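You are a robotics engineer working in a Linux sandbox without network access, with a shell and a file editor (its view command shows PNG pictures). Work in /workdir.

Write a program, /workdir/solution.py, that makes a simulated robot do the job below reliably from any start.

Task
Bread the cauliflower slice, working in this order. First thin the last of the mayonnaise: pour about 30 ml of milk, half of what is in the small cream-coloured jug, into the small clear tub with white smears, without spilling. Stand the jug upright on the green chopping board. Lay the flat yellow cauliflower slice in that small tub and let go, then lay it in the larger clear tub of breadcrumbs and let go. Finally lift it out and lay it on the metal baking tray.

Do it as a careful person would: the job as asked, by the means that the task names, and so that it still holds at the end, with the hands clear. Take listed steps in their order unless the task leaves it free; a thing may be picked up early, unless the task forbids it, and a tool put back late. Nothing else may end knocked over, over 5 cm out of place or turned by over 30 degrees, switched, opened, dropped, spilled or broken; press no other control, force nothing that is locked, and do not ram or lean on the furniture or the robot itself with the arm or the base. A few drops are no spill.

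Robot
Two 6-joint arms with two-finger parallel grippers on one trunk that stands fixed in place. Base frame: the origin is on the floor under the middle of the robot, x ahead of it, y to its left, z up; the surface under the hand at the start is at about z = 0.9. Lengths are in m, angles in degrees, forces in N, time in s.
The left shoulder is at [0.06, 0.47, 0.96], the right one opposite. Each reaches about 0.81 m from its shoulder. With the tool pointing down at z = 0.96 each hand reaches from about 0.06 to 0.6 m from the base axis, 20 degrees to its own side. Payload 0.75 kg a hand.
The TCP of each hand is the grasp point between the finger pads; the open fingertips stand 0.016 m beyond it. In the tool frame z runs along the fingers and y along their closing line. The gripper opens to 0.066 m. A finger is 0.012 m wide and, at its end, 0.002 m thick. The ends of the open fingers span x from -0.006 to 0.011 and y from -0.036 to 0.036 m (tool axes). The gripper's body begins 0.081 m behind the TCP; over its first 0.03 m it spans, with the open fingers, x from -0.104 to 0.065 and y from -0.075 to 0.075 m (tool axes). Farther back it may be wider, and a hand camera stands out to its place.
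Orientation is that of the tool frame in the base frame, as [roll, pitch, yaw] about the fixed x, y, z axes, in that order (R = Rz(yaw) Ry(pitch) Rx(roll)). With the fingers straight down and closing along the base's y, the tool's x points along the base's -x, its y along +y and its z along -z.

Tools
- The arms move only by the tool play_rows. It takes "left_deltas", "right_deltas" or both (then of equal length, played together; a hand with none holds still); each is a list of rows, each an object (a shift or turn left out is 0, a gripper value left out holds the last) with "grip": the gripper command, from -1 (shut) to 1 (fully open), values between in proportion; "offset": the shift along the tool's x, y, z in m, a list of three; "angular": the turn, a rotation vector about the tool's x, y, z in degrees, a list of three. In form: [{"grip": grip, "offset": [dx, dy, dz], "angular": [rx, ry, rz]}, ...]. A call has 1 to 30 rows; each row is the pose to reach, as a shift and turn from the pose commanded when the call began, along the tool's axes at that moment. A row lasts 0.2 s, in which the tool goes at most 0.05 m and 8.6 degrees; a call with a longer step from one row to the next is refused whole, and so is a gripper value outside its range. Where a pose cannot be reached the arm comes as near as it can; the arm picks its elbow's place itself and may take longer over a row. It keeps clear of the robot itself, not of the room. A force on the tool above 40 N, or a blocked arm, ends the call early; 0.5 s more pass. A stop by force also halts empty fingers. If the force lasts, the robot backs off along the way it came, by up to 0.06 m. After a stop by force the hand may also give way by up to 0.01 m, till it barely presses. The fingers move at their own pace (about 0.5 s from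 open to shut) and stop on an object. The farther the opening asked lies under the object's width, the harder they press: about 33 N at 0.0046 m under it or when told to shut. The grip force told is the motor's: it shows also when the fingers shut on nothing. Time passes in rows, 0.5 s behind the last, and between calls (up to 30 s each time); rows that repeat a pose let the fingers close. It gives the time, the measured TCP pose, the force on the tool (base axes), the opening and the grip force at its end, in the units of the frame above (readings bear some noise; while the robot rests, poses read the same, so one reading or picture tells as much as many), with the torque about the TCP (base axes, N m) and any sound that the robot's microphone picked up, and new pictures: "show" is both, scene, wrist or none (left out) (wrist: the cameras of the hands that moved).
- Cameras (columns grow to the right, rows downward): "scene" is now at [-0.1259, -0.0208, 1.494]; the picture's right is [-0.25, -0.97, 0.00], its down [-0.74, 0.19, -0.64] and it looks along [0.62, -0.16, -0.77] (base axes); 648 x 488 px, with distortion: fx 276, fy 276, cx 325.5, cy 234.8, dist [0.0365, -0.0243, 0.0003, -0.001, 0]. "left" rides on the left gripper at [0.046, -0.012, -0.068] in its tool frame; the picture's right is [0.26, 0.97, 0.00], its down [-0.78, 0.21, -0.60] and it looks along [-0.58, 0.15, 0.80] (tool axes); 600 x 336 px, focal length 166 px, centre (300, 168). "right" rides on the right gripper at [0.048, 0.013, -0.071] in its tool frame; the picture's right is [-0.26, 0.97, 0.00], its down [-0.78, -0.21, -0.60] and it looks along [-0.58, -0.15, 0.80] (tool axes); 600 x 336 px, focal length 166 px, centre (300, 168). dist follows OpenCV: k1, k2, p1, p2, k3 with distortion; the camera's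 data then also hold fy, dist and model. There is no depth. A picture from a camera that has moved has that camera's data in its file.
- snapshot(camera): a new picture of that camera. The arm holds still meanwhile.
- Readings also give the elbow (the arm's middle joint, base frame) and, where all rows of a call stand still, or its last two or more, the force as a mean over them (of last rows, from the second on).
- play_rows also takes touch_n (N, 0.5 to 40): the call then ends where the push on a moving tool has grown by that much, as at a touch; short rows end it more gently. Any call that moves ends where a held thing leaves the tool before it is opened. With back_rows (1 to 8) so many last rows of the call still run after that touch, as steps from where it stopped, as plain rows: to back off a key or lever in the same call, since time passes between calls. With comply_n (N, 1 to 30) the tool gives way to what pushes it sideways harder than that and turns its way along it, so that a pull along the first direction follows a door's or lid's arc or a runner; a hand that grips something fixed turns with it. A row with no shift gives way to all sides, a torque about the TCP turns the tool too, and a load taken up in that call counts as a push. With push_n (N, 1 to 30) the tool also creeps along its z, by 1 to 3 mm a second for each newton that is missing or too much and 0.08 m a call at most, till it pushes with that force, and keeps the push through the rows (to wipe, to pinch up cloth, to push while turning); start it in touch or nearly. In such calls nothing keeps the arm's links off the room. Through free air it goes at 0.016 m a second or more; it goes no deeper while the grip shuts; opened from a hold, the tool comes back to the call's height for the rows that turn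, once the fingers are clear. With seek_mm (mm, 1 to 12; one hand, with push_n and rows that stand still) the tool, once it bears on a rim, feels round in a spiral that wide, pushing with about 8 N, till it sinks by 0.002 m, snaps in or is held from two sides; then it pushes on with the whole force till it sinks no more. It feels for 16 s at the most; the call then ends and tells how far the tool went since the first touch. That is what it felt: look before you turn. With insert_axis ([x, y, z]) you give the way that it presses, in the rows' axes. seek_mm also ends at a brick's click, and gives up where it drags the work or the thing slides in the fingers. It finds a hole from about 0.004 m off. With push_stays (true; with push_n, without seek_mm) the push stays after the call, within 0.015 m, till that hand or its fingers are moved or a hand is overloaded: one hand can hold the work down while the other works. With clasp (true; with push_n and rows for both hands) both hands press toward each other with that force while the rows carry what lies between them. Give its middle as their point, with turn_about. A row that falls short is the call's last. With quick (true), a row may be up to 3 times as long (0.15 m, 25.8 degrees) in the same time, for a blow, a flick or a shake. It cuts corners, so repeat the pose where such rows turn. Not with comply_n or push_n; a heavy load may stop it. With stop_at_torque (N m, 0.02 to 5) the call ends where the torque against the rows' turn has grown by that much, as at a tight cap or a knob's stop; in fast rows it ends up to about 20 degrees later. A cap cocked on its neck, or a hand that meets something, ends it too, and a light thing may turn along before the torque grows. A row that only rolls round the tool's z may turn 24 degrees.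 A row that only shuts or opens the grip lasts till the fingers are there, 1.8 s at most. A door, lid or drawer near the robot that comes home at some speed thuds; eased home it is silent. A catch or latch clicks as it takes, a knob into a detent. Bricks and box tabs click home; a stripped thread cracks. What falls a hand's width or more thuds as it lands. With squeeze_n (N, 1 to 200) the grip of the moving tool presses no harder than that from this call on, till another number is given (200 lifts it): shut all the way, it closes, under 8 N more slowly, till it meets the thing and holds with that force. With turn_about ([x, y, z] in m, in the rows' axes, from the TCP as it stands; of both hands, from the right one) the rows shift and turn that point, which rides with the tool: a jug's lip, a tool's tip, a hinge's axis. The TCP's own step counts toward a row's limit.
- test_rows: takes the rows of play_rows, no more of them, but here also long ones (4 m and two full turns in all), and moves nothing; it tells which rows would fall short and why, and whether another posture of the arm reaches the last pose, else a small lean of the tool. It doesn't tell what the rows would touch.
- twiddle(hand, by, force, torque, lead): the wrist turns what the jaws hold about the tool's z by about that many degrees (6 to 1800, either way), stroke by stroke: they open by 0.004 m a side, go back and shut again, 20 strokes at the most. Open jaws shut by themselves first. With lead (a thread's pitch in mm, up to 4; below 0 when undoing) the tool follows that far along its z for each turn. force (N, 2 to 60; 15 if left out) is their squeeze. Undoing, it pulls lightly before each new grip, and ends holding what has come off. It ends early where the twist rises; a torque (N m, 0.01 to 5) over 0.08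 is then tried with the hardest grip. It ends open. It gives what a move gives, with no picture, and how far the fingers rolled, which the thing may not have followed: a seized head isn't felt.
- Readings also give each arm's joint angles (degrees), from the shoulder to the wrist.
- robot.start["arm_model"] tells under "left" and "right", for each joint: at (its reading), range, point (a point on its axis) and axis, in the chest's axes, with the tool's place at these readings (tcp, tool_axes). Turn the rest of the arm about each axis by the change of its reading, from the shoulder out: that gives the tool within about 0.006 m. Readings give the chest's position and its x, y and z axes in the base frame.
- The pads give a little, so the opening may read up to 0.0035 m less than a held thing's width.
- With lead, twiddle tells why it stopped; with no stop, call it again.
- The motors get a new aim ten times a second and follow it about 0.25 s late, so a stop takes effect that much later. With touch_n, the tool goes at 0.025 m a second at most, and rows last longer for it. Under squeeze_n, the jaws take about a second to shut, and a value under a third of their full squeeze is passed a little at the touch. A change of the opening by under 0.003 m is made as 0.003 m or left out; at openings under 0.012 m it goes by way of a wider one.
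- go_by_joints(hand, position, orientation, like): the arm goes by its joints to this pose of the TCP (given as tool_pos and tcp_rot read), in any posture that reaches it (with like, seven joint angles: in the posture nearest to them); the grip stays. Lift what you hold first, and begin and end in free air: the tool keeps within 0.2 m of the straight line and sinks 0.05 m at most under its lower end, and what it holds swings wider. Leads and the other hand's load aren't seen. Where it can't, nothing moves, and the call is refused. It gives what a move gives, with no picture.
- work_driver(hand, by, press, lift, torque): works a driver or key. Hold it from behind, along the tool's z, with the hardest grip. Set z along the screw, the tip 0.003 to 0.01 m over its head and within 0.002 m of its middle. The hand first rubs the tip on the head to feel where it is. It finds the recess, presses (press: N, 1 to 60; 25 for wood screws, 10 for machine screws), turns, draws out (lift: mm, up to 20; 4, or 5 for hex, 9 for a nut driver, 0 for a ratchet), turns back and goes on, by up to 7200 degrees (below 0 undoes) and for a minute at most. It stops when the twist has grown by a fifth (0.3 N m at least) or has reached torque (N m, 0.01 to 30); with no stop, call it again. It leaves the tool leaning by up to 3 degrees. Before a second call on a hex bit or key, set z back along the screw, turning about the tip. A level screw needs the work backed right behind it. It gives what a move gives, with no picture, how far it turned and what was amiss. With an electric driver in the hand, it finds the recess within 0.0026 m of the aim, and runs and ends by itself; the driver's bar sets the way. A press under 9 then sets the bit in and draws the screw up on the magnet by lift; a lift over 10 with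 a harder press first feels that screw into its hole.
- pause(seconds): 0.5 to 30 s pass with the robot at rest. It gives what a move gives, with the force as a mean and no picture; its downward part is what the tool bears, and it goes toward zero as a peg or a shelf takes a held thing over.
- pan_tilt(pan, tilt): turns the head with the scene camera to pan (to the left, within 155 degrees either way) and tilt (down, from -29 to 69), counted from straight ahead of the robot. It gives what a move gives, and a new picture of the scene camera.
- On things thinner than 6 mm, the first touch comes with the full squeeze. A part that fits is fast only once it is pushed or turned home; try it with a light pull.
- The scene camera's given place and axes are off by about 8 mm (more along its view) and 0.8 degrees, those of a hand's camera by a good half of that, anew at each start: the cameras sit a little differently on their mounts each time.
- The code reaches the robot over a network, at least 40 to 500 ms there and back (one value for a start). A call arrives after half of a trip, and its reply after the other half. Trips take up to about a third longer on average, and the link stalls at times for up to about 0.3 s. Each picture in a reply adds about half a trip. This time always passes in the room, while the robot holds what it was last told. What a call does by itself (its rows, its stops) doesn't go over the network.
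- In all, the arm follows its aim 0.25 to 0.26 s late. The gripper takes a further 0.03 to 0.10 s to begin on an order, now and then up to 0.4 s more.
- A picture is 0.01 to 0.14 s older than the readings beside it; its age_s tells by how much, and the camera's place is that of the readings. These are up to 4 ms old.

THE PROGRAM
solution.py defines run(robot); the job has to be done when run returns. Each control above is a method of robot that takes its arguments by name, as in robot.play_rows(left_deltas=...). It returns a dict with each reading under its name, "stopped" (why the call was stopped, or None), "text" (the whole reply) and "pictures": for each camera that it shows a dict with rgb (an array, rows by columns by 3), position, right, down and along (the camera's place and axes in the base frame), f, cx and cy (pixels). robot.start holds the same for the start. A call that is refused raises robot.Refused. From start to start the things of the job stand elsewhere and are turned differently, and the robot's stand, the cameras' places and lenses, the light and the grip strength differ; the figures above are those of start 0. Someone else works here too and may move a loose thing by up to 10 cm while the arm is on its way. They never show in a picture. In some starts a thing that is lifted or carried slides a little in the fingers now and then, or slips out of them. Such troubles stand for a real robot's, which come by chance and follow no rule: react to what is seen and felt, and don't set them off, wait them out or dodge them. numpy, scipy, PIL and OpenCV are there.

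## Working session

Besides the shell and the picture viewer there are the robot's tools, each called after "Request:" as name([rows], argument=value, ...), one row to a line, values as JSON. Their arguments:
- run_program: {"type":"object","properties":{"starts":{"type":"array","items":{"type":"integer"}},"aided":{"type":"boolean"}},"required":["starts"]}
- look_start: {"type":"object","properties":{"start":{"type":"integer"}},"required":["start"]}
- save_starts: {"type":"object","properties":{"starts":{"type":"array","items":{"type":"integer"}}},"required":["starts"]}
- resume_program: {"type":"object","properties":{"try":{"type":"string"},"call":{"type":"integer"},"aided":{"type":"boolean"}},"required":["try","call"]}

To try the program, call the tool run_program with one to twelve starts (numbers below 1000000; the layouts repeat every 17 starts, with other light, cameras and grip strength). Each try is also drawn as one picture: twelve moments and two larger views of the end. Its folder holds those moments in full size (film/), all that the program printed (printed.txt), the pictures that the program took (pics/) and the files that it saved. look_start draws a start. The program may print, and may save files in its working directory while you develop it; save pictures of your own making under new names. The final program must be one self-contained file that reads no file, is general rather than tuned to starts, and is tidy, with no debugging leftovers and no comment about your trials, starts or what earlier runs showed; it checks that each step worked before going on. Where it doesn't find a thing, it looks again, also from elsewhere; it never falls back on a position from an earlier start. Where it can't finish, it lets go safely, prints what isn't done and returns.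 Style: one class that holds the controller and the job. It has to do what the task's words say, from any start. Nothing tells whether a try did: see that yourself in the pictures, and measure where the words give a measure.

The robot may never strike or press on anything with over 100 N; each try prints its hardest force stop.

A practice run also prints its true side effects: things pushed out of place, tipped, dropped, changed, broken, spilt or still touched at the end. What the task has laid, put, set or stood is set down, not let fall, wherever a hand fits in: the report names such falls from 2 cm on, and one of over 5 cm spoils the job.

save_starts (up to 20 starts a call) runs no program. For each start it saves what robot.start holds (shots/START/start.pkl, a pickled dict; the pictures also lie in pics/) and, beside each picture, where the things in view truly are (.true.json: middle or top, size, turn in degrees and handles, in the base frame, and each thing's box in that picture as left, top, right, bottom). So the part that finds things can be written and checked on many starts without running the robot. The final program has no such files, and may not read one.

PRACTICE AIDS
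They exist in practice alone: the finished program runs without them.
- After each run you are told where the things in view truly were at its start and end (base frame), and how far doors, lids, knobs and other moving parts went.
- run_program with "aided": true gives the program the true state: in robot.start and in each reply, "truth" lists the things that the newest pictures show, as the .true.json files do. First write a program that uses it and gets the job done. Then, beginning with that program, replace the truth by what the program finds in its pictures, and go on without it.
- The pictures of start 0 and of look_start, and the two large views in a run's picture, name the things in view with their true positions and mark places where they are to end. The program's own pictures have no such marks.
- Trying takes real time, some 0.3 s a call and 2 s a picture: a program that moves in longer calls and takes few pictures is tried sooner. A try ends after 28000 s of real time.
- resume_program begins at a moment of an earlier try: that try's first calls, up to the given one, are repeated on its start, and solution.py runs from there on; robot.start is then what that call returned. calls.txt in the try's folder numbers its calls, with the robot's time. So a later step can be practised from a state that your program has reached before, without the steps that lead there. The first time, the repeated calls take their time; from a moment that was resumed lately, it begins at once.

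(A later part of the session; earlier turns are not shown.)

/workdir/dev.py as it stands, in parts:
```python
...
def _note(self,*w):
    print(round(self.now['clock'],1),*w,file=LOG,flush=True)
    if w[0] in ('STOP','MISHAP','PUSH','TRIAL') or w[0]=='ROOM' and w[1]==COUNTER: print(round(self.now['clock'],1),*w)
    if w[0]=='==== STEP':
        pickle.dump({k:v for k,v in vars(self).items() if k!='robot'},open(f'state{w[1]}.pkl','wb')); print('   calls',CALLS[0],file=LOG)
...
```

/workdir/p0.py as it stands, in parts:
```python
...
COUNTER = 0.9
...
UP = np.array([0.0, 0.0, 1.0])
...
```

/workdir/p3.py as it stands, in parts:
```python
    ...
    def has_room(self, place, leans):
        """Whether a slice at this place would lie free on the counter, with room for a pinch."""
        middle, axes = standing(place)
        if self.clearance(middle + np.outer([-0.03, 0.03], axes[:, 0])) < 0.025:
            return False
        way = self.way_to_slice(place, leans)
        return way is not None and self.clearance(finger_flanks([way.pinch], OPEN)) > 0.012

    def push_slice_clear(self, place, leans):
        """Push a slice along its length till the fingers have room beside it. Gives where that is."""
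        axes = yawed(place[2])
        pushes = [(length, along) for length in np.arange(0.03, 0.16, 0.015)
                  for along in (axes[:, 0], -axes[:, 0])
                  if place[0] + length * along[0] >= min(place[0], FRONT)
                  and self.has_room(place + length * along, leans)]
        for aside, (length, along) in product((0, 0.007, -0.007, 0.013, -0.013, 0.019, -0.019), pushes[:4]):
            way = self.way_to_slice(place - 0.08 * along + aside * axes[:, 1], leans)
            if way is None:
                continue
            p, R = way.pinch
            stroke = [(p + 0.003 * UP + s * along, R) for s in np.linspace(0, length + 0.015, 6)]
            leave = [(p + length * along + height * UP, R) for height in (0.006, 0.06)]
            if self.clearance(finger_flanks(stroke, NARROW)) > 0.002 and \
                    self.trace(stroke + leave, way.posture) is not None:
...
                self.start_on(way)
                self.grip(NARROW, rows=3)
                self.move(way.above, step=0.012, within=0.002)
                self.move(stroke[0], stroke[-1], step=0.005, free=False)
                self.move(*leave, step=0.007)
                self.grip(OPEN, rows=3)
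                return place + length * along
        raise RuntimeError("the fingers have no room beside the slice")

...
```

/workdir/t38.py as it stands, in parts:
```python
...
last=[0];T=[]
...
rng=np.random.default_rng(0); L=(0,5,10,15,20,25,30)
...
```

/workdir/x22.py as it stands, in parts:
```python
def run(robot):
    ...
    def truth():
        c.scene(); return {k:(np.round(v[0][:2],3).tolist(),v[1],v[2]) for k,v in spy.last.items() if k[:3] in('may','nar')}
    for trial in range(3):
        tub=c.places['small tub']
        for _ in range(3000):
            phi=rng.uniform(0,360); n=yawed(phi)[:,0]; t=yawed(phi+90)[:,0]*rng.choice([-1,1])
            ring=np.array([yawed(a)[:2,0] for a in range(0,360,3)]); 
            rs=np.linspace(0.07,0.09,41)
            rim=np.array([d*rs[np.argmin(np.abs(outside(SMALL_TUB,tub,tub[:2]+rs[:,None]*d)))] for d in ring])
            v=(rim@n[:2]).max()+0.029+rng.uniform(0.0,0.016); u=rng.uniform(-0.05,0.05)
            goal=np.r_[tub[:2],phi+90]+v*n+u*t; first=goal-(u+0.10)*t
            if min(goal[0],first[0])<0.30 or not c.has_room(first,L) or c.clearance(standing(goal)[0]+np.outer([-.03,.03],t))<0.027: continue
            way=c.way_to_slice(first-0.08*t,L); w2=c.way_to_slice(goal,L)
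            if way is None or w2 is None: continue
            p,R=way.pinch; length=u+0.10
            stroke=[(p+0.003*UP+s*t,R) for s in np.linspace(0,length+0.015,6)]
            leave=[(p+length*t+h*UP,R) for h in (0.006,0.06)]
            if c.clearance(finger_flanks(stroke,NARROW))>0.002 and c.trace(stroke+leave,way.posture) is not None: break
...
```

```bash
cd /workdir && python - <<'E'
def sub(f,a,b):
    s=open(f).read(); assert s.count(a)==1,(f,a,s.count(a)); open(f,'w').write(s.replace(a,b))
sub('p0.py',"FRONT = 0.3                                     # nothing is pushed nearer to the counter's edge than this x","FRONT = 0.285                                   # the least x that the slice may be pushed to")
sub('p3.py',"OPEN)) > 0.012","OPEN)) > 0.008")
sub('p3.py',"np.arange(0.03, 0.16, 0.015)","np.arange(0.03, 0.15, 0.01)")
sub('p3.py',"pushes[:4]","pushes[:6]")
sub('x22.py',"v=(rim@n[:2]).max()+0.029+rng.uniform(0.0,0.016)","v=(rim@n[:2]).max()+0.029+rng.uniform(0.0,0.01)")
sub('dev.py',"w[0] in ('STOP','MISHAP','PUSH','TRIAL')","w[0] in ('MISHAP','PUSH','TRIAL')")
sub('x22.py',"return {k:(np.round(v[0][:2],3).tolist(),v[1],v[2]) for k,v in spy.last.items() if k[:3] in('may','nar')}","return ' '.join(f'{k[:3]} {v[0][0]:.3f},{v[0][1]:.3f},{v[1]:.0f}' for k,v in spy.last.items() if k[:3] in('may','nar'))")
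E
python t38.py 100 | tail -15; ./mk.sh x22.py && python -m py_compile solution.py && echo built
```

```text
0 0.045 2; 1 0.061 0; 2 0.076 0;    none 3 [ 0.233 -0.064 -2.   ] gap 0.014 uv [ 0.071 -0.11 ] room 0.001 board 0.234
3 0.029 16;    none 4 [  0.395  -0.054 146.   ] gap -0.006 uv [-0.086  0.082] room -0.002 board 0.108
   none 4 [  0.425  -0.059 146.   ] gap -0.007 uv [-0.058  0.095] room -0.011 board 0.128
   none 4 [  0.39   -0.048 146.   ] gap 0.0 uv [-0.093  0.084] room 0.002 board 0.101
   none 4 [  0.399  -0.053 146.   ] gap -0.005 uv [-0.083  0.085] room -0.003 board 0.11
   none 4 [  0.381  -0.054 146.   ] gap -0.006 uv [-0.097  0.074] room 0.001 board 0.101
   none 4 [  0.402  -0.054 146.   ] gap -0.005 uv [-0.08   0.086] room -0.005 board 0.112
4 0.05 10; 5 0.054 4; 6 0.076 0; 7 0.08 0; 8 0.094 0; 9 0.112 0; 10 0.043 2;    none 11 [   0.457   -0.05  -171.   ] gap 0.013 uv [0.056 0.112] room -0.004 board 0.205
11 0.006 15; 12 0.062 0; 13 0.065 0; 14 0.037 16; 15 0.106 0; 16 0.073 0; 
 1379 65 8 {0.007: 10, 0: 35, 0.013: 9, 0.019: 3} 32.45529580116272
built
```

```bash
cd /workdir; ls; wc -l p0.py p0b.py p1.py p2.py p3.py solution.py final_b.py; cat mk.sh; cat x22.py
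```

```text
__pycache__
ba.py
cal5.pkl
cams3.pkl
chk.py
crop.py
dev.py
devbase.py
e1.py
e2.py
e3.py
ed.py
fin.py
final_a.py
final_b.py
final_try.py
finfit.py
jugfit.py
k1.py
k10.py
k11.py
k12.py
k13.py
k14.py
k2.py
k3.py
k4.py
k5.py
k6.py
k7.py
k8.py
k9.py
kin.py
lay.py
ld.py
log.txt
mk.sh
mont.py
offs.py
p0.py
p0_a.py
p0_b.py
p0_v2.py
p0_v3.py
p0_v4.py
p0_v5.py
p0_v6.py
p0_v7.py
p0b.py
p0b_a.py
p0b_b.py
p0b_v1.py
p0b_v2.py
p0b_v3.py
p0b_v4.py
p0b_v5.py
p0b_v6.py
p0b_v7.py
p1.py
p1_a.py
p1_b.py
p1_old.py
p1_v1.py
p1_v2.py
p1_v3.py
p1_v4.py
p1_v5.py
p1_v6.py
p1_v7.py
p2.py
p2_a.py
p2_b.py
p2_old.py
p2_v1.py
p2_v2.py
p2_v3.py
p2_v4.py
p2_v5.py
p2_v6.py
p2_v7.py
p3.py
p3_a.py
p3_b.py
p3_v1.py
p3_v2.py
p3_v3.py
p3_v4.py
p3_v5.py
p3_v6.py
p3_v7.py
pics
reg.py
reg3.pkl
reg3.py
rp.py
runs
shapes.py
shots
solution.py
start0
t1.py
t10.py
t11.py
t12.py
t13.py
t14.py
t15.py
t16.py
t17.py
t18.py
t19.py
t2.py
t20.py
t21.py
t22.py
t23.py
t24.py
t25.py
t26.py
t27.py
t28.py
t29.py
t3.py
t30.py
t31.py
t32.py
t33.py
t34.py
t35.py
t36.py
t37.py
t38.py
t39.py
t4.py
t5.py
t6.py
t7.py
t8.py
t9.py
tidy1.py
tidy2.py
tr.py
v
vis.py
x0.py
x1.py
x10.py
x11.py
x12.py
x13.py
x14.py
x15.py
x16.py
x17.py
x18.py
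x19.py
x19a.py
x19b.py
x2.py
x20.py
x21.py
x22.py
x3.py
x4.py
x5.py
x6.py
x7.py
x8.py
x9.py
   384 p0.py
   169 p0b.py
   357 p1.py
   272 p2.py
   296 p3.py
  1554 solution.py
  1389 final_b.py
  4421 total
#!/bin/bash
# dev build: ./mk.sh [extra.py]
cat p0.py p0b.py p1.py p2.py p3.py dev.py "$@" > solution.py

def run(robot):
    # test: do the job up to the slice, then several times lay the slice close to the small tub and let the program take it
    spy=Spy(robot); c=Cook(spy)
    for st in (c.survey,c.pour_milk,c.stand_jug):
        m=c.attempt(st,7)
        if m: print('FAILED',m); return
    c.see('crumb tub',[c.scene()])
    rng=np.random.default_rng(int(abs(robot.start['right_tool_pos'][0])*1e5))
    L=(0,5,10,15,20,25,30)
    def truth():
        c.scene(); return ' '.join(f'{k[:3]} {v[0][0]:.3f},{v[0][1]:.3f},{v[1]:.0f}' for k,v in spy.last.items() if k[:3] in('may','nar'))
    for trial in range(3):
        tub=c.places['small tub']
        for _ in range(3000):
            phi=rng.uniform(0,360); n=yawed(phi)[:,0]; t=yawed(phi+90)[:,0]*rng.choice([-1,1])
            ring=np.array([yawed(a)[:2,0] for a in range(0,360,3)]); 
            rs=np.linspace(0.07,0.09,41)
            rim=np.array([d*rs[np.argmin(np.abs(outside(SMALL_TUB,tub,tub[:2]+rs[:,None]*d)))] for d in ring])
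            v=(rim@n[:2]).max()+0.029+rng.uniform(0.0,0.01); u=rng.uniform(-0.05,0.05)
            goal=np.r_[tub[:2],phi+90]+v*n+u*t; first=goal-(u+0.10)*t
            if min(goal[0],first[0])<0.30 or not c.has_room(first,L) or c.clearance(standing(goal)[0]+np.outer([-.03,.03],t))<0.027: continue
            way=c.way_to_slice(first-0.08*t,L); w2=c.way_to_slice(goal,L)
            if way is None or w2 is None: continue
            p,R=way.pinch; length=u+0.10
            stroke=[(p+0.003*UP+s*t,R) for s in np.linspace(0,length+0.015,6)]
            leave=[(p+length*t+h*UP,R) for h in (0.006,0.06)]
            if c.clearance(finger_flanks(stroke,NARROW))>0.002 and c.trace(stroke+leave,way.posture) is not None: break
        else:
            print('no placement'); break
        def setup():
            if c.holds!='slice': c.take_slice(L)
            radial=heading(first[:2]-c.shoulder[:2]); f=np.r_[first[:2],radial+wrap(first[2]-radial,180)]
            p,R=c.laying(f,COUNTER); c.carry(p+0.075*UP,R); c.measure_held_slice(c.look()); c.set_slice_down(f,COUNTER)
            c.start_on(way); c.grip(NARROW,rows=3); c.move(way.above,step=0.012,within=0.002)
            c.move(stroke[0],stroke[-1],step=0.005,free=False); c.move(*leave,step=0.007); c.grip(OPEN,rows=3)
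            c.rise(); c.swing(np.r_[10,c.joints()[1:]])
        m=c.attempt(setup,3)
        if m: print('setup failed',m); break
        c.see('small tub',[c.scene()],around(tub,0.19))
        c.note('TRIAL',trial,'aim',goal.round(3),truth())
        m=c.attempt(lambda:c.put_slice('small tub',SMALL_TUB),4)
        c.note('TRIAL','done',m,truth())
        if m: break
    c.attempt(c.let_go,2)
```

Request:
run_program(starts=[164,157,161,167], aided=true)

```text
start 164: the program ran to its end; ended at 583 s after 315 calls; force stops 0; side effects: none; picture: runs/064_start164/film.png
truly, at the start (base frame, m): milk jug middle [0.518, -0.04, 0.95], turned 0.0 degrees; mayonnaise tub middle [0.42, -0.17, 0.92], turned -90.0 degrees; chopping board top [0.378, 0.273, 0.907], turned 10.0 degrees; narrow cauliflower slice middle [0.375, -0.038, 0.908], turned -171.0 degrees; mayo tub top [0.42, -0.17, 0.904], turned -90.0 degrees; crumb tub top [0.333, -0.421, 0.904], turned -2.0 degrees; tray top [0.67, -0.25, 0.904], turned -90.0 degrees; crumb tub middle [0.333, -0.421, 0.926], turned -2.0 degrees; chopping board middle [0.378, 0.273, 0.903], turned 10.0 degrees; top right drawer unit drawer middle [0.459, -0.4, 0.781], slid to 0.0 (shut 0.0, open 0.475)
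truly, at the end (base frame, m): milk jug middle [0.317, 0.233, 0.957], turned 63.0 degrees; mayonnaise tub middle [0.417, -0.171, 0.92], turned -89.0 degrees; chopping board top [0.378, 0.273, 0.907], turned 10.0 degrees; narrow cauliflower slice middle [0.469, -0.069, 0.908], turned -47.0 degrees; mayo tub top [0.417, -0.171, 0.904], turned -89.0 degrees; crumb tub top [0.333, -0.421, 0.904], turned -2.0 degrees; tray top [0.67, -0.25, 0.904], turned -90.0 degrees; crumb tub middle [0.333, -0.421, 0.926], turned -2.0 degrees; chopping board middle [0.378, 0.273, 0.903], turned 10.0 degrees
truly, parts that move: top right drawer unit drawer slides from 0 (shut) to 475 (open) mm: 0 at the start, 0 to 0 on the way, 0 at the end; second right drawer unit drawer slides from 0 (shut) to 475 (open) mm: 0 at the start, 0 to 0 on the way, 0 at the end; right base cupboard door turns from 0 (shut) to 108 (open) degrees: 0 at the start, 0 to 0 on the way, 0 at the end
187.1 ROOM 0.9 0.0057
238.1 TRIAL 0 aim [  0.331  -0.081 244.764] may 0.420,-0.170,-90 nar 0.332,-0.081,-119
243.6 ROOM 0.9 -0.004
243.6 PUSH [ 0.326 -0.078 63.008] [0.018 0.036 0.   ] 0 0.0079
268.7 ROOM 0.9 0.0172
297.5 TRIAL done None may 0.420,-0.170,-90 nar 0.419,-0.170,-133
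364.1 TRIAL 1 aim [  0.308  -0.136 264.307] may 0.420,-0.170,-90 nar 0.309,-0.140,-90
370.0 ROOM 0.9 -0.0093
370.0 PUSH [ 0.303 -0.138 90.599] [-0.001  0.06   0.   ] 0 0.0056
393.6 ROOM 0.9 -0.0126
393.6 PUSH [ 0.312 -0.125 90.006] [-0.    0.05  0.  ] 0.007 0.0038
414.3 ROOM 0.9 0.0134
443.7 TRIAL done None may 0.417,-0.173,-89 nar 0.415,-0.170,-134
499.2 TRIAL 2 aim [  0.467  -0.064 136.616] may 0.417,-0.173,-89 nar 0.469,-0.069,-47
506.1 ROOM 0.9 -0.0095
506.1 MISHAP the fingers have no room beside the slice
527.0 ROOM 0.9 -0.0086
527.0 MISHAP the fingers have no room beside the slice
543.6 ROOM 0.9 -0.0084
543.6 MISHAP the fingers have no room beside the slice
565.0 ROOM 0.9 -0.0121
565.0 MISHAP the fingers have no room beside the slice
565.0 TRIAL done the fingers have no room beside the slice may 0.417,-0.173,-89 nar 0.469,-0.069,-47

start 157: the program ran to its end; ended at 499 s after 308 calls; force stops 0; side effects: none; picture: runs/064_start157/film.png
truly, at the start (base frame, m): milk jug middle [0.518, -0.04, 0.95], turned 0.0 degrees; mayonnaise tub middle [0.42, -0.17, 0.92], turned -90.0 degrees; chopping board top [0.401, 0.266, 0.907], turned 33.0 degrees; narrow cauliflower slice middle [0.356, 0.004, 0.908], turned 146.0 degrees; mayo tub top [0.42, -0.17, 0.904], turned -90.0 degrees; crumb tub top [0.343, -0.407, 0.904], turned 80.0 degrees; tray top [0.67, -0.25, 0.904], turned -90.0 degrees; crumb tub middle [0.343, -0.407, 0.926], turned 80.0 degrees; chopping board middle [0.401, 0.266, 0.903], turned 33.0 degrees; top right drawer unit drawer middle [0.459, -0.4, 0.781], slid to 0.0 (shut 0.0, open 0.475)
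truly, at the end (base frame, m): milk jug middle [0.361, 0.227, 0.957], turned 60.0 degrees; mayonnaise tub middle [0.412, -0.176, 0.92], turned -91.0 degrees; chopping board top [0.401, 0.266, 0.907], turned 33.0 degrees; narrow cauliflower slice middle [0.413, -0.178, 0.913], turned 44.0 degrees; mayo tub top [0.412, -0.176, 0.904], turned -91.0 degrees; crumb tub top [0.343, -0.407, 0.904], turned 80.0 degrees; tray top [0.67, -0.25, 0.904], turned -90.0 degrees; crumb tub middle [0.343, -0.407, 0.926], turned 80.0 degrees; chopping board middle [0.401, 0.266, 0.903], turned 33.0 degrees
truly, parts that move: top right drawer unit drawer slides from 0 (shut) to 475 (open) mm: 0 at the start, 0 to 0 on the way, 0 at the end; kitchen scale tare button slides from 0 (shut) to 2 (open) mm: -0 at the start, -0 to -0 on the way, -0 at the end; second right drawer unit drawer slides from 0 (shut) to 475 (open) mm: 0 at the start, 0 to 0 on the way, 0 at the end; right base cupboard door turns from 0 (shut) to 108 (open) degrees: 0 at the start, 0 to 0 on the way, 0 at the end
165.9 ROOM 0.9 0.0492
222.4 TRIAL 0 aim [  0.31   -0.181 266.177] may 0.420,-0.170,-90 nar 0.327,-0.173,100
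227.7 ROOM 0.9 -0.0214
227.7 PUSH [ 0.328 -0.178 98.235] [-0.013  0.089  0.   ] 0.013 0.0036
254.2 ROOM 0.9 0.0105
284.6 TRIAL done None may 0.420,-0.175,-92 nar 0.421,-0.178,44
342.1 TRIAL 1 aim [  0.309  -0.198 263.273] may 0.420,-0.175,-92 nar 0.376,-0.040,82
346.9 ROOM 0.9 0.034
377.9 TRIAL done None may 0.417,-0.175,-91 nar 0.418,-0.177,45
432.1 TRIAL 2 aim [  0.432  -0.071 162.053] may 0.417,-0.175,-91 nar 0.422,-0.070,-30
437.8 ROOM 0.9 -0.0135
437.8 PUSH [  0.426  -0.076 152.075] [-0.097  0.052  0.   ] -0.013 0.0021
465.5 ROOM 0.9 0.03
493.2 TRIAL done None may 0.414,-0.176,-90 nar 0.413,-0.178,44

start 161: the program ran to its end; ended at 565 s after 330 calls; force stops 0; side effects: none; picture: runs/064_start161/film.png
truly, at the start (base frame, m): milk jug middle [0.568, -0.09, 0.95], turned 0.0 degrees; mayonnaise tub middle [0.496, -0.221, 0.92], turned -180.0 degrees; chopping board top [0.438, 0.248, 0.907], turned -155.0 degrees; narrow cauliflower slice middle [0.33, -0.052, 0.908], turned -93.0 degrees; mayo tub top [0.496, -0.221, 0.904], turned -180.0 degrees; crumb tub top [0.402, -0.524, 0.904], turned -94.0 degrees; tray top [0.72, -0.3, 0.904], turned -90.0 degrees; crumb tub middle [0.402, -0.524, 0.926], turned -94.0 degrees; chopping board middle [0.438, 0.248, 0.903], turned -155.0 degrees
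truly, at the end (base frame, m): milk jug middle [0.397, 0.194, 0.957], turned 55.0 degrees; mayonnaise tub middle [0.498, -0.221, 0.92], turned -178.0 degrees; chopping board top [0.438, 0.248, 0.907], turned -155.0 degrees; narrow cauliflower slice middle [0.5, -0.224, 0.912], turned 39.0 degrees; mayo tub top [0.498, -0.221, 0.904], turned -178.0 degrees; crumb tub top [0.402, -0.524, 0.904], turned -94.0 degrees; tray top [0.72, -0.3, 0.904], turned -90.0 degrees; crumb tub middle [0.402, -0.524, 0.926], turned -94.0 degrees; kitchen scale tare button middle [0.584, 0.805, 0.919], slid to -0.0 (shut 0.0, open 0.002)
truly, parts that move: kitchen scale tare button slides from 0 (shut) to 2 (open) mm: -0 at the start, -0 to -0 on the way, -0 at the end; top right drawer unit drawer slides from 0 (shut) to 475 (open) mm: 0 at the start, 0 to 0 on the way, 0 at the end; second right drawer unit drawer slides from 0 (shut) to 475 (open) mm: 0 at the start, 0 to 0 on the way, 0 at the end; right base cupboard door turns from 0 (shut) to 108 (open) degrees: 0 at the start, 0 to 0 on the way, 0 at the end
184.3 ROOM 0.9 0.0966
250.2 TRIAL 0 aim [  0.449  -0.323 319.225] may 0.499,-0.220,-178 nar 0.453,-0.306,152
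256.8 ROOM 0.9 -0.0214
256.8 PUSH [  0.457  -0.303 154.522] [-0.081  0.039  0.   ] 0.013 0.0038
285.9 ROOM 0.9 0.0082
317.0 TRIAL done None may 0.499,-0.220,-178 nar 0.497,-0.217,-140
378.6 TRIAL 1 aim [  0.409  -0.155 243.958] may 0.499,-0.220,-178 nar 0.404,-0.149,-112
383.5 ROOM 0.9 -0.0069
383.5 PUSH [ 0.41  -0.148 69.481] [0.018 0.047 0.   ] 0 0.0061
406.8 ROOM 0.9 0.0196
433.4 TRIAL done None may 0.499,-0.220,-178 nar 0.498,-0.218,-138
487.8 TRIAL 2 aim [  0.396  -0.273 309.641] may 0.499,-0.220,-178 nar 0.385,-0.276,-54
494.4 ROOM 0.9 -0.002
494.4 PUSH [  0.391  -0.273 124.323] [-0.023  0.033  0.   ] 0 0.0113
518.9 ROOM 0.9 0.0108
529.4 ROOM 0.9 0.0109
560.0 TRIAL done None may 0.499,-0.220,-178 nar 0.500,-0.223,39

start 167: the program ran to its end; ended at 645 s after 369 calls; force stops 0; side effects: none; picture: runs/064_start167/film.png
truly, at the start (base frame, m): milk jug middle [0.518, -0.04, 0.95], turned 0.0 degrees; mayonnaise tub middle [0.42, -0.17, 0.92], turned -90.0 degrees; chopping board top [0.464, 0.231, 0.907], turned 8.0 degrees; narrow cauliflower slice middle [0.311, -0.012, 0.908], turned -153.0 degrees; mayo tub top [0.42, -0.17, 0.904], turned -90.0 degrees; crumb tub top [0.35, -0.386, 0.904], turned -74.0 degrees; tray top [0.67, -0.25, 0.904], turned -90.0 degrees; crumb tub middle [0.35, -0.386, 0.926], turned -74.0 degrees; chopping board middle [0.464, 0.231, 0.903], turned 8.0 degrees; top right drawer unit drawer middle [0.459, -0.4, 0.781], slid to 0.0 (shut 0.0, open 0.475); baking tray middle [0.67, -0.25, 0.909], turned -90.0 degrees
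truly, at the end (base frame, m): milk jug middle [0.406, 0.197, 0.957], turned 66.0 degrees; mayonnaise tub middle [0.421, -0.173, 0.92], turned -90.0 degrees; narrow cauliflower slice middle [0.419, -0.171, 0.912], turned -136.0 degrees; mayo tub top [0.421, -0.173, 0.904], turned -90.0 degrees; crumb tub top [0.35, -0.386, 0.904], turned -74.0 degrees; tray top [0.67, -0.25, 0.904], turned -90.0 degrees; crumb tub middle [0.35, -0.386, 0.926], turned -74.0 degrees
truly, parts that move: top right drawer unit drawer slides from 0 (shut) to 475 (open) mm: 0 at the start, 0 to 0 on the way, 0 at the end; second right drawer unit drawer slides from 0 (shut) to 475 (open) mm: 0 at the start, 0 to 0 on the way, 0 at the end; right base cupboard door turns from 0 (shut) to 108 (open) degrees: 0 at the start, 0 to 0 on the way, 0 at the end
214.7 ROOM 0.9 0.0371
275.8 TRIAL 0 aim [  0.321  -0.123 251.554] may 0.420,-0.170,-90 nar 0.311,-0.109,-125
283.5 ROOM 0.9 -0.002
283.5 PUSH [ 0.311 -0.117 55.063] [0.046 0.066 0.   ] 0 0.0113
313.7 ROOM 0.9 0.018
352.0 TRIAL done None may 0.420,-0.170,-90 nar 0.418,-0.169,-137
427.6 TRIAL 1 aim [  0.354  -0.084 217.204] may 0.420,-0.170,-90 nar 0.348,-0.075,-147
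434.2 ROOM 0.9 -0.0051
434.2 PUSH [ 0.349 -0.084 34.067] [-0.058 -0.039 -0.   ] 0 0.0087
473.4 ROOM 0.9 0.0115
504.2 TRIAL done None may 0.420,-0.173,-90 nar 0.419,-0.171,-133
577.2 TRIAL 2 aim [  0.312  -0.184 261.435] may 0.420,-0.173,-90 nar 0.305,-0.176,-102
584.0 ROOM 0.9 -0.0069
584.0 PUSH [ 0.305 -0.184 77.451] [0.024 0.107 0.   ] 0 0.0061
608.2 ROOM 0.9 0.02
638.6 TRIAL done None may 0.420,-0.173,-90 nar 0.419,-0.171,-136
```

```bash
cd /workdir; cat p3.py
```

```text
    # ------------------------------------------------------------ the slice

    def floor_under(self, place):
        """Height of what a thing at this place lies on."""
        for name, shape, height in (("small tub", SMALL_TUB, 0.004), ("crumb tub", CRUMB_TUB, 0.004),
                                    ("tray", TRAY, 0.004), ("board", BOARD, 0.007)):
            if name in self.places and outside(shape, self.places[name], place) < 0:
                return COUNTER + height
        return COUNTER

    def way_to_slice(self, place, leans):
        """Tool poses to look at the slice, to come down on it and to pinch its middle, or None."""
        radial = unit(np.r_[place[:2] - self.shoulder[:2], 0])
        azimuth = heading(radial) + wrap(place[2] - heading(radial), 180)
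        for least_bend in (35, 24, 16):
            for lean in leans:
                for aslant in (0, 3, 6):
                    R = turn(np.radians(aslant) * np.cross(radial, UP)) @ tool_axes(azimuth, 90 - lean)
                    p = np.r_[place[:2], self.floor_under(place) + 0.008 + 0.0004 * aslant] - R @ PINCH
                    poses = [(p + 0.085 * UP - 0.03 * radial, R), (p + 0.03 * UP, R), (p, R)]
                    q = self.solve(*poses[0], np.r_[heading(radial), DOWNWARD, heading(radial) - azimuth])
                    path = None if q is None else self.trace(poses, q)
                    if path is not None and path[:, 2].min() > least_bend:
                        return Record(posture=q, view=poses[0], above=poses[1], pinch=poses[2])
        return None

    def start_on(self, way):
        """Bring the hand to the pose from which it looks down this way."""
        if np.linalg.norm(self.pose()[0] - way.view[0]) > 0.08 or self.trace([way.view]) is None:
            self.rise()
            inward = unit((self.shoulder - way.view[0]) * [1, 1, 0])
            self.swing(self.solve(way.view[0] + 0.05 * (UP + inward), way.view[1], way.posture))
        self.move(way.view)

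    def clearance(self, points):
        """How far the points stay clear of the things that stand on the counter."""
        return min(np.maximum(outside(shape, self.places[name], points), points[:, 2] - shape.z).min()
                   for name, shape in OBSTACLES.items() if name in self.places)

    def has_room(self, place, leans):
        """Whether a slice at this place would lie free on the counter, with room for a pinch."""
        middle, axes = standing(place)
        if self.clearance(middle + np.outer([-0.03, 0.03], axes[:, 0])) < 0.025:
            return False
        way = self.way_to_slice(place, leans)
        return way is not None and self.clearance(finger_flanks([way.pinch], OPEN)) > 0.008

    def push_slice_clear(self, place, leans):
        """Push a slice along its length till the fingers have room beside it. Gives where that is."""
        axes = yawed(place[2])
        pushes = [(length, along) for length in np.arange(0.03, 0.15, 0.01)
                  for along in (axes[:, 0], -axes[:, 0])
                  if place[0] + length * along[0] >= min(place[0], FRONT)
                  and self.has_room(place + length * along, leans)]
        for aside, (length, along) in product((0, 0.007, -0.007, 0.013, -0.013, 0.019, -0.019), pushes[:6]):
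            way = self.way_to_slice(place - 0.08 * along + aside * axes[:, 1], leans)
            if way is None:
                continue
            p, R = way.pinch
            stroke = [(p + 0.003 * UP + s * along, R) for s in np.linspace(0, length + 0.015, 6)]
            leave = [(p + length * along + height * UP, R) for height in (0.006, 0.06)]
            if self.clearance(finger_flanks(stroke, NARROW)) > 0.002 and \
                    self.trace(stroke + leave, way.posture) is not None:
                self.note("PUSH", place.round(3), (length * along).round(3), aside, round(self.clearance(finger_flanks(stroke, NARROW)), 4))
                self.start_on(way)
                self.grip(NARROW, rows=3)
                self.move(way.above, step=0.012, within=0.002)
                self.move(stroke[0], stroke[-1], step=0.005, free=False)
                self.move(*leave, step=0.007)
                self.grip(OPEN, rows=3)
                return place + length * along
        raise RuntimeError("the fingers have no room beside the slice")

    def draw_slice_in(self, place):
        """With the open fingers, rake a slice toward the arm that lies too far off for a pinch."""
        radial = unit(np.r_[place[:2] - self.shoulder[:2], 0])
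        depth = np.hypot(*(radial @ yawed(place[2]))[:2] * SLICE.size)
        edge = np.r_[place[:2], self.floor_under(place) + 0.011] + depth * radial
        pull = np.linalg.norm(place[:2] - self.shoulder[:2]) - 0.565
        steep = tool_axes(heading(radial), 70)
        end = edge + (0.01 - pull) * radial - steep @ PINCH
        for lean in (25, 30, 35, 40):
            R = tool_axes(heading(radial), 90 - lean)
            start = edge + 0.03 * radial - R @ PINCH
            poses = [(start + 0.11 * UP - 0.08 * radial, R), (start + 0.025 * UP, R), (start, R),
                     (end, steep), (end + 0.02 * UP + 0.012 * radial, steep),
                     (end + 0.09 * UP - 0.02 * radial, steep)]
            q = self.solve(*poses[0], np.r_[heading(radial), DOWNWARD, 0])
            path = None if q is None else self.trace(poses, q)
            if pull > 0 and path is not None and path[:, 2].min() > 18:
                self.rise()
                self.swing(q)
                self.move(poses[1], within=0.003)
                return self.move(*poses[2:], step=0.007, free=False)
        raise RuntimeError("the slice is out of the arm's reach")

    def look_at_slice(self, place, floor, learn=False):
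        """The slice's place as the hand's camera sees it, and by how much that differs from `place`."""
        seen = self.see("slice", [self.look(learn)], around(place, 0.14), z=floor + 0.014)
        if seen is None:
            raise RuntimeError("the slice is not where it was")
        turned = abs(np.radians(wrap(seen[2] - place[2], 180)))
        return seen, np.linalg.norm(seen[:2] - place[:2]) + 0.03 * turned

    def come_over_slice(self, leans):
        """Bring the open fingers just over the slice's middle, looking on the way. Gives its place."""
        place = self.find("slice")
        for _ in range(6):
            floor = self.floor_under(place)
            way = self.way_to_slice(place, leans)
            if way is None:
                self.draw_slice_in(place)
                place = self.find("slice")
                continue
            self.start_on(way)
            place, change = self.look_at_slice(place, floor, learn=len(self.views) < 8)
            way = self.way_to_slice(place, leans)
            if way is None or change > 0.03:
                continue
            self.note("ROOM", floor, round(self.clearance(finger_flanks([way.pinch], OPEN)), 4))
            if floor == COUNTER and self.clearance(finger_flanks([way.pinch], OPEN)) < 0.002:
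                place = self.push_slice_clear(place, leans)
                continue
            if np.linalg.norm(turn_vector(way.above[1] @ self.pose()[1].T)) > 1:
                continue
            self.move(way.above, step=0.012, within=0.002)
            seen, change = self.look_at_slice(place, floor)
            self.note("above", ((seen - place)[:2] @ yawed(place[2])[:2, :2] * 1000).round(1), round(wrap(seen[2] - place[2], 180), 1))
            if change < 0.01:
                return place
            self.move(way.view, step=0.012)
            place = seen
        raise RuntimeError("the slice doesn't stay in its place")

    def take_slice(self, leans):
        """Pinch the slice gently across its middle and lift it."""
        self.grip(OPEN)
        self.bend_wrist_down()
        place = self.come_over_slice(leans)
        way = self.way_to_slice(place, leans)
        self.move(way.pinch, step=0.005, free=False)
        if 0.003 < self.pose()[0][2] - way.pinch[0][2] < 0.011:
            self.note("short", ((self.pose()[0] - way.pinch[0]) * 1000).round(1))
            self.settle(*way.pinch, 0.002, rounds=1)
        self.note("pinch", ((self.pose()[0] - way.pinch[0]) * 1000).round(1), self.joints().round())
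        if self.pose()[0][2] - way.pinch[0][2] > 0.007:
            raise RuntimeError("a finger came down on the slice")
        self.grip(0, rows=8, squeeze_n=5.5)
        self.note("grip", self.now["right_opening"], self.now["right_grip_force"])
        self.take("slice", np.r_[place[:2], self.floor_under(place)], yawed(heading(-way.pinch[1][:, 0])))
        self.check_hold()
        self.move(way.above, step=0.005)
        self.move(way.view, step=0.012)

    def slice_goal(self, name):
        """Where the slice is to lie: along a diagonal of a tub, or on the near part of the tray."""
        place = self.places[name]
        radial = heading(place[:2] - self.shoulder[:2])
        if name == "tray":
            axes = yawed(place[2])[:2, :2]
            room = np.subtract(TRAY.size, 0.095)
            xy = place[:2] + axes @ np.clip((self.shoulder[:2] - place[:2]) @ axes, -room, room)
            return np.r_[xy, heading(xy - self.shoulder[:2])]
        return np.r_[place[:2], radial + wrap(place[2] + 45 - radial, 90)]

    def laying(self, place, z):
        """Tool pose that lays the held slice here; where the arm is short, with its far end raised a bit."""
        foot, level = standing(place, z)
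        radial = unit((foot - self.shoulder) * [1, 1, 0])
        for lean in (0, 4, 8, 12):
            p, R = self.holding(foot, turn(np.radians(lean) * np.cross(radial, UP)) @ level)
            q = self.solve(p + 0.045 * UP, R, np.r_[heading(radial), DOWNWARD, heading(radial) - place[2]])
            if q is not None and q[2] > 33:
                break
        self.note("laying", lean, None if q is None else q.round())
        return p, R

    def lay_slice(self, name):
        """Carry the slice over its goal, look again, lower it till it lies and let go."""
        if self.see(name, [self.scene()]) is None and name not in self.places:
            self.find(name)
        for _ in range(3):
            goal = self.slice_goal(name)
            p, R = self.laying(goal, COUNTER + 0.004)
            radial = unit((p - self.shoulder) * [1, 1, 0])
            self.carry(p + 0.075 * UP - 0.02 * radial, R)
            cams = [self.scene(), self.look()]
            self.measure_held_slice(cams[1])
            if self.see(name, cams, around(self.places[name], 0.36 if name == "tray" else 0.24)) is None:
                self.find(name)
            elif np.linalg.norm(self.slice_goal(name)[:2] - goal[:2]) < 0.02:
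                break
        else:
            raise RuntimeError(f"the {name} doesn't stay in its place")
        self.set_slice_down(self.slice_goal(name), COUNTER + 0.004)

    def carry(self, p, R):
        """Take the held slice to this pose on a level above the tubs."""
        at, frame = self.pose()
        self.move((np.r_[at[:2], max(at[2], p[2])], frame), (p, R), step=0.02, angle=5)

    def measure_held_slice(self, cam):
        """Find how the slice lies in the fingers."""
        p, R = self.held_pose()
        place, score = see_slice([cam], around(p, 0.09), p[2] + 0.014)
        self.note("held slice", ((place[:2] - p[:2]) @ R[:2, :2] * 1000).round(1), round(wrap(place[2] - heading(R[:, 0]), 180), 1), round(float(score), 2))
        if score > 0.45:
            self.take("slice", np.r_[place[:2], p[2]], yawed(wrap(place[2] - heading(R[:, 0]), 180)) @ R)

    def set_slice_down(self, place, z):
        """Lower the slice till it lies, let go and lift the hand clear."""
        p, R = self.laying(place, z)
        self.move((p + 0.045 * UP, R), step=0.012, within=0.002)
        self.move((p - 0.003 * UP, R), step=0.005, free=False)
        self.note("lay", ((self.pose()[0] - p) * 1000).round(1), self.joints().round())
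        if self.pose()[0][2] - p[2] > 0.014:
            raise RuntimeError("the slice doesn't come down")
        self.release(OPEN)
        self.move((p + 0.03 * UP, R), step=0.005)
        self.move((p + 0.085 * UP - 0.03 * unit((p - self.shoulder) * [1, 1, 0]), R), step=0.012)

    def put_slice(self, name, shape):
        """Lay the slice in a tub or on the tray, and see that it lies there."""
        if self.holds != "slice":
            self.take_slice((20, 25) if name == "tray" else (0, 5, 10, 15, 20, 25, 30))
        self.lay_slice(name)
        laid = self.slice_goal(name)
        cams = [self.scene(), self.look()]
        place = self.see("slice", cams[::-1], around(laid, 0.12), z=COUNTER + 0.018)
        self.see(name, cams, around(self.places[name], 0.36 if name == "tray" else 0.24))
        if place is None or outside(shape, self.places[name], place) > -0.05:
            raise RuntimeError(f"the slice doesn't lie where it should at the {name}")

    # ------------------------------------------------------------ the job

    def recover(self):
        """After a mishap: free an empty hand from what it is near, and lift it."""
        if self.holds is None and self.pose()[0][2] < COUNTER + 0.1:
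            self.grip(OPEN, rows=3)
            p, R = self.pose()
            self.move((p - 0.06 * R[:, 2], R), step=0.008)
        self.rise()

    def put_back(self):
        """Set the held thing down where it was taken from."""
        place = self.places[self.holds]
        if self.holds == "jug":
            place = np.r_[place[:2], heading(self.held_pose()[1][:, 0])]
        z = self.floor_under(place)
        p, R = self.holding(*standing(place, z))
        self.move((p + 0.06 * UP, R), step=0.012, angle=3)
        (self.set_jug_down if self.holds == "jug" else self.set_slice_down)(place, z)

    def let_go(self):
        """Leave the hand empty and clear of everything."""
        if self.holds:
            self.put_back()
        self.bend_wrist_down()
        self.rise()
        self.swing(PARKED)

    def attempt(self, step, tries):
        """Do a step, again after each mishap. Gives the last mishap, or None once it has worked."""
        mishap = None
        for _ in range(tries):
            try:
                if mishap:
                    with suppress(RuntimeError):
                        self.recover()
                return step()
            except (RuntimeError, ValueError, cv2.error, self.robot.Refused) as trouble:
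                mishap = trouble
                self.note("MISHAP", trouble)
        return mishap

    def work(self):
        steps = {"look over the counter": self.survey,
                 "pour the milk into the small tub": self.pour_milk,
                 "stand the jug on the board": self.stand_jug,
                 "lay the slice in the small tub": lambda: self.put_slice("small tub", SMALL_TUB),
                 "lay the slice in the breadcrumbs": lambda: self.put_slice("crumb tub", CRUMB_TUB),
                 "lay the slice on the tray": lambda: self.put_slice("tray", TRAY)}
        for number, step in enumerate(steps.values()):
            self.note("==== STEP", number)
            mishap = self.attempt(step, 7)
            if mishap:
                print(f"Not done, as {mishap}:", "; ".join(list(steps)[number:]))
                break
        mishap = self.attempt(self.let_go, 2)
        if mishap:
            print(f"The hand is not clear, as {mishap}")


def run(robot):
    Cook(robot).work()
```

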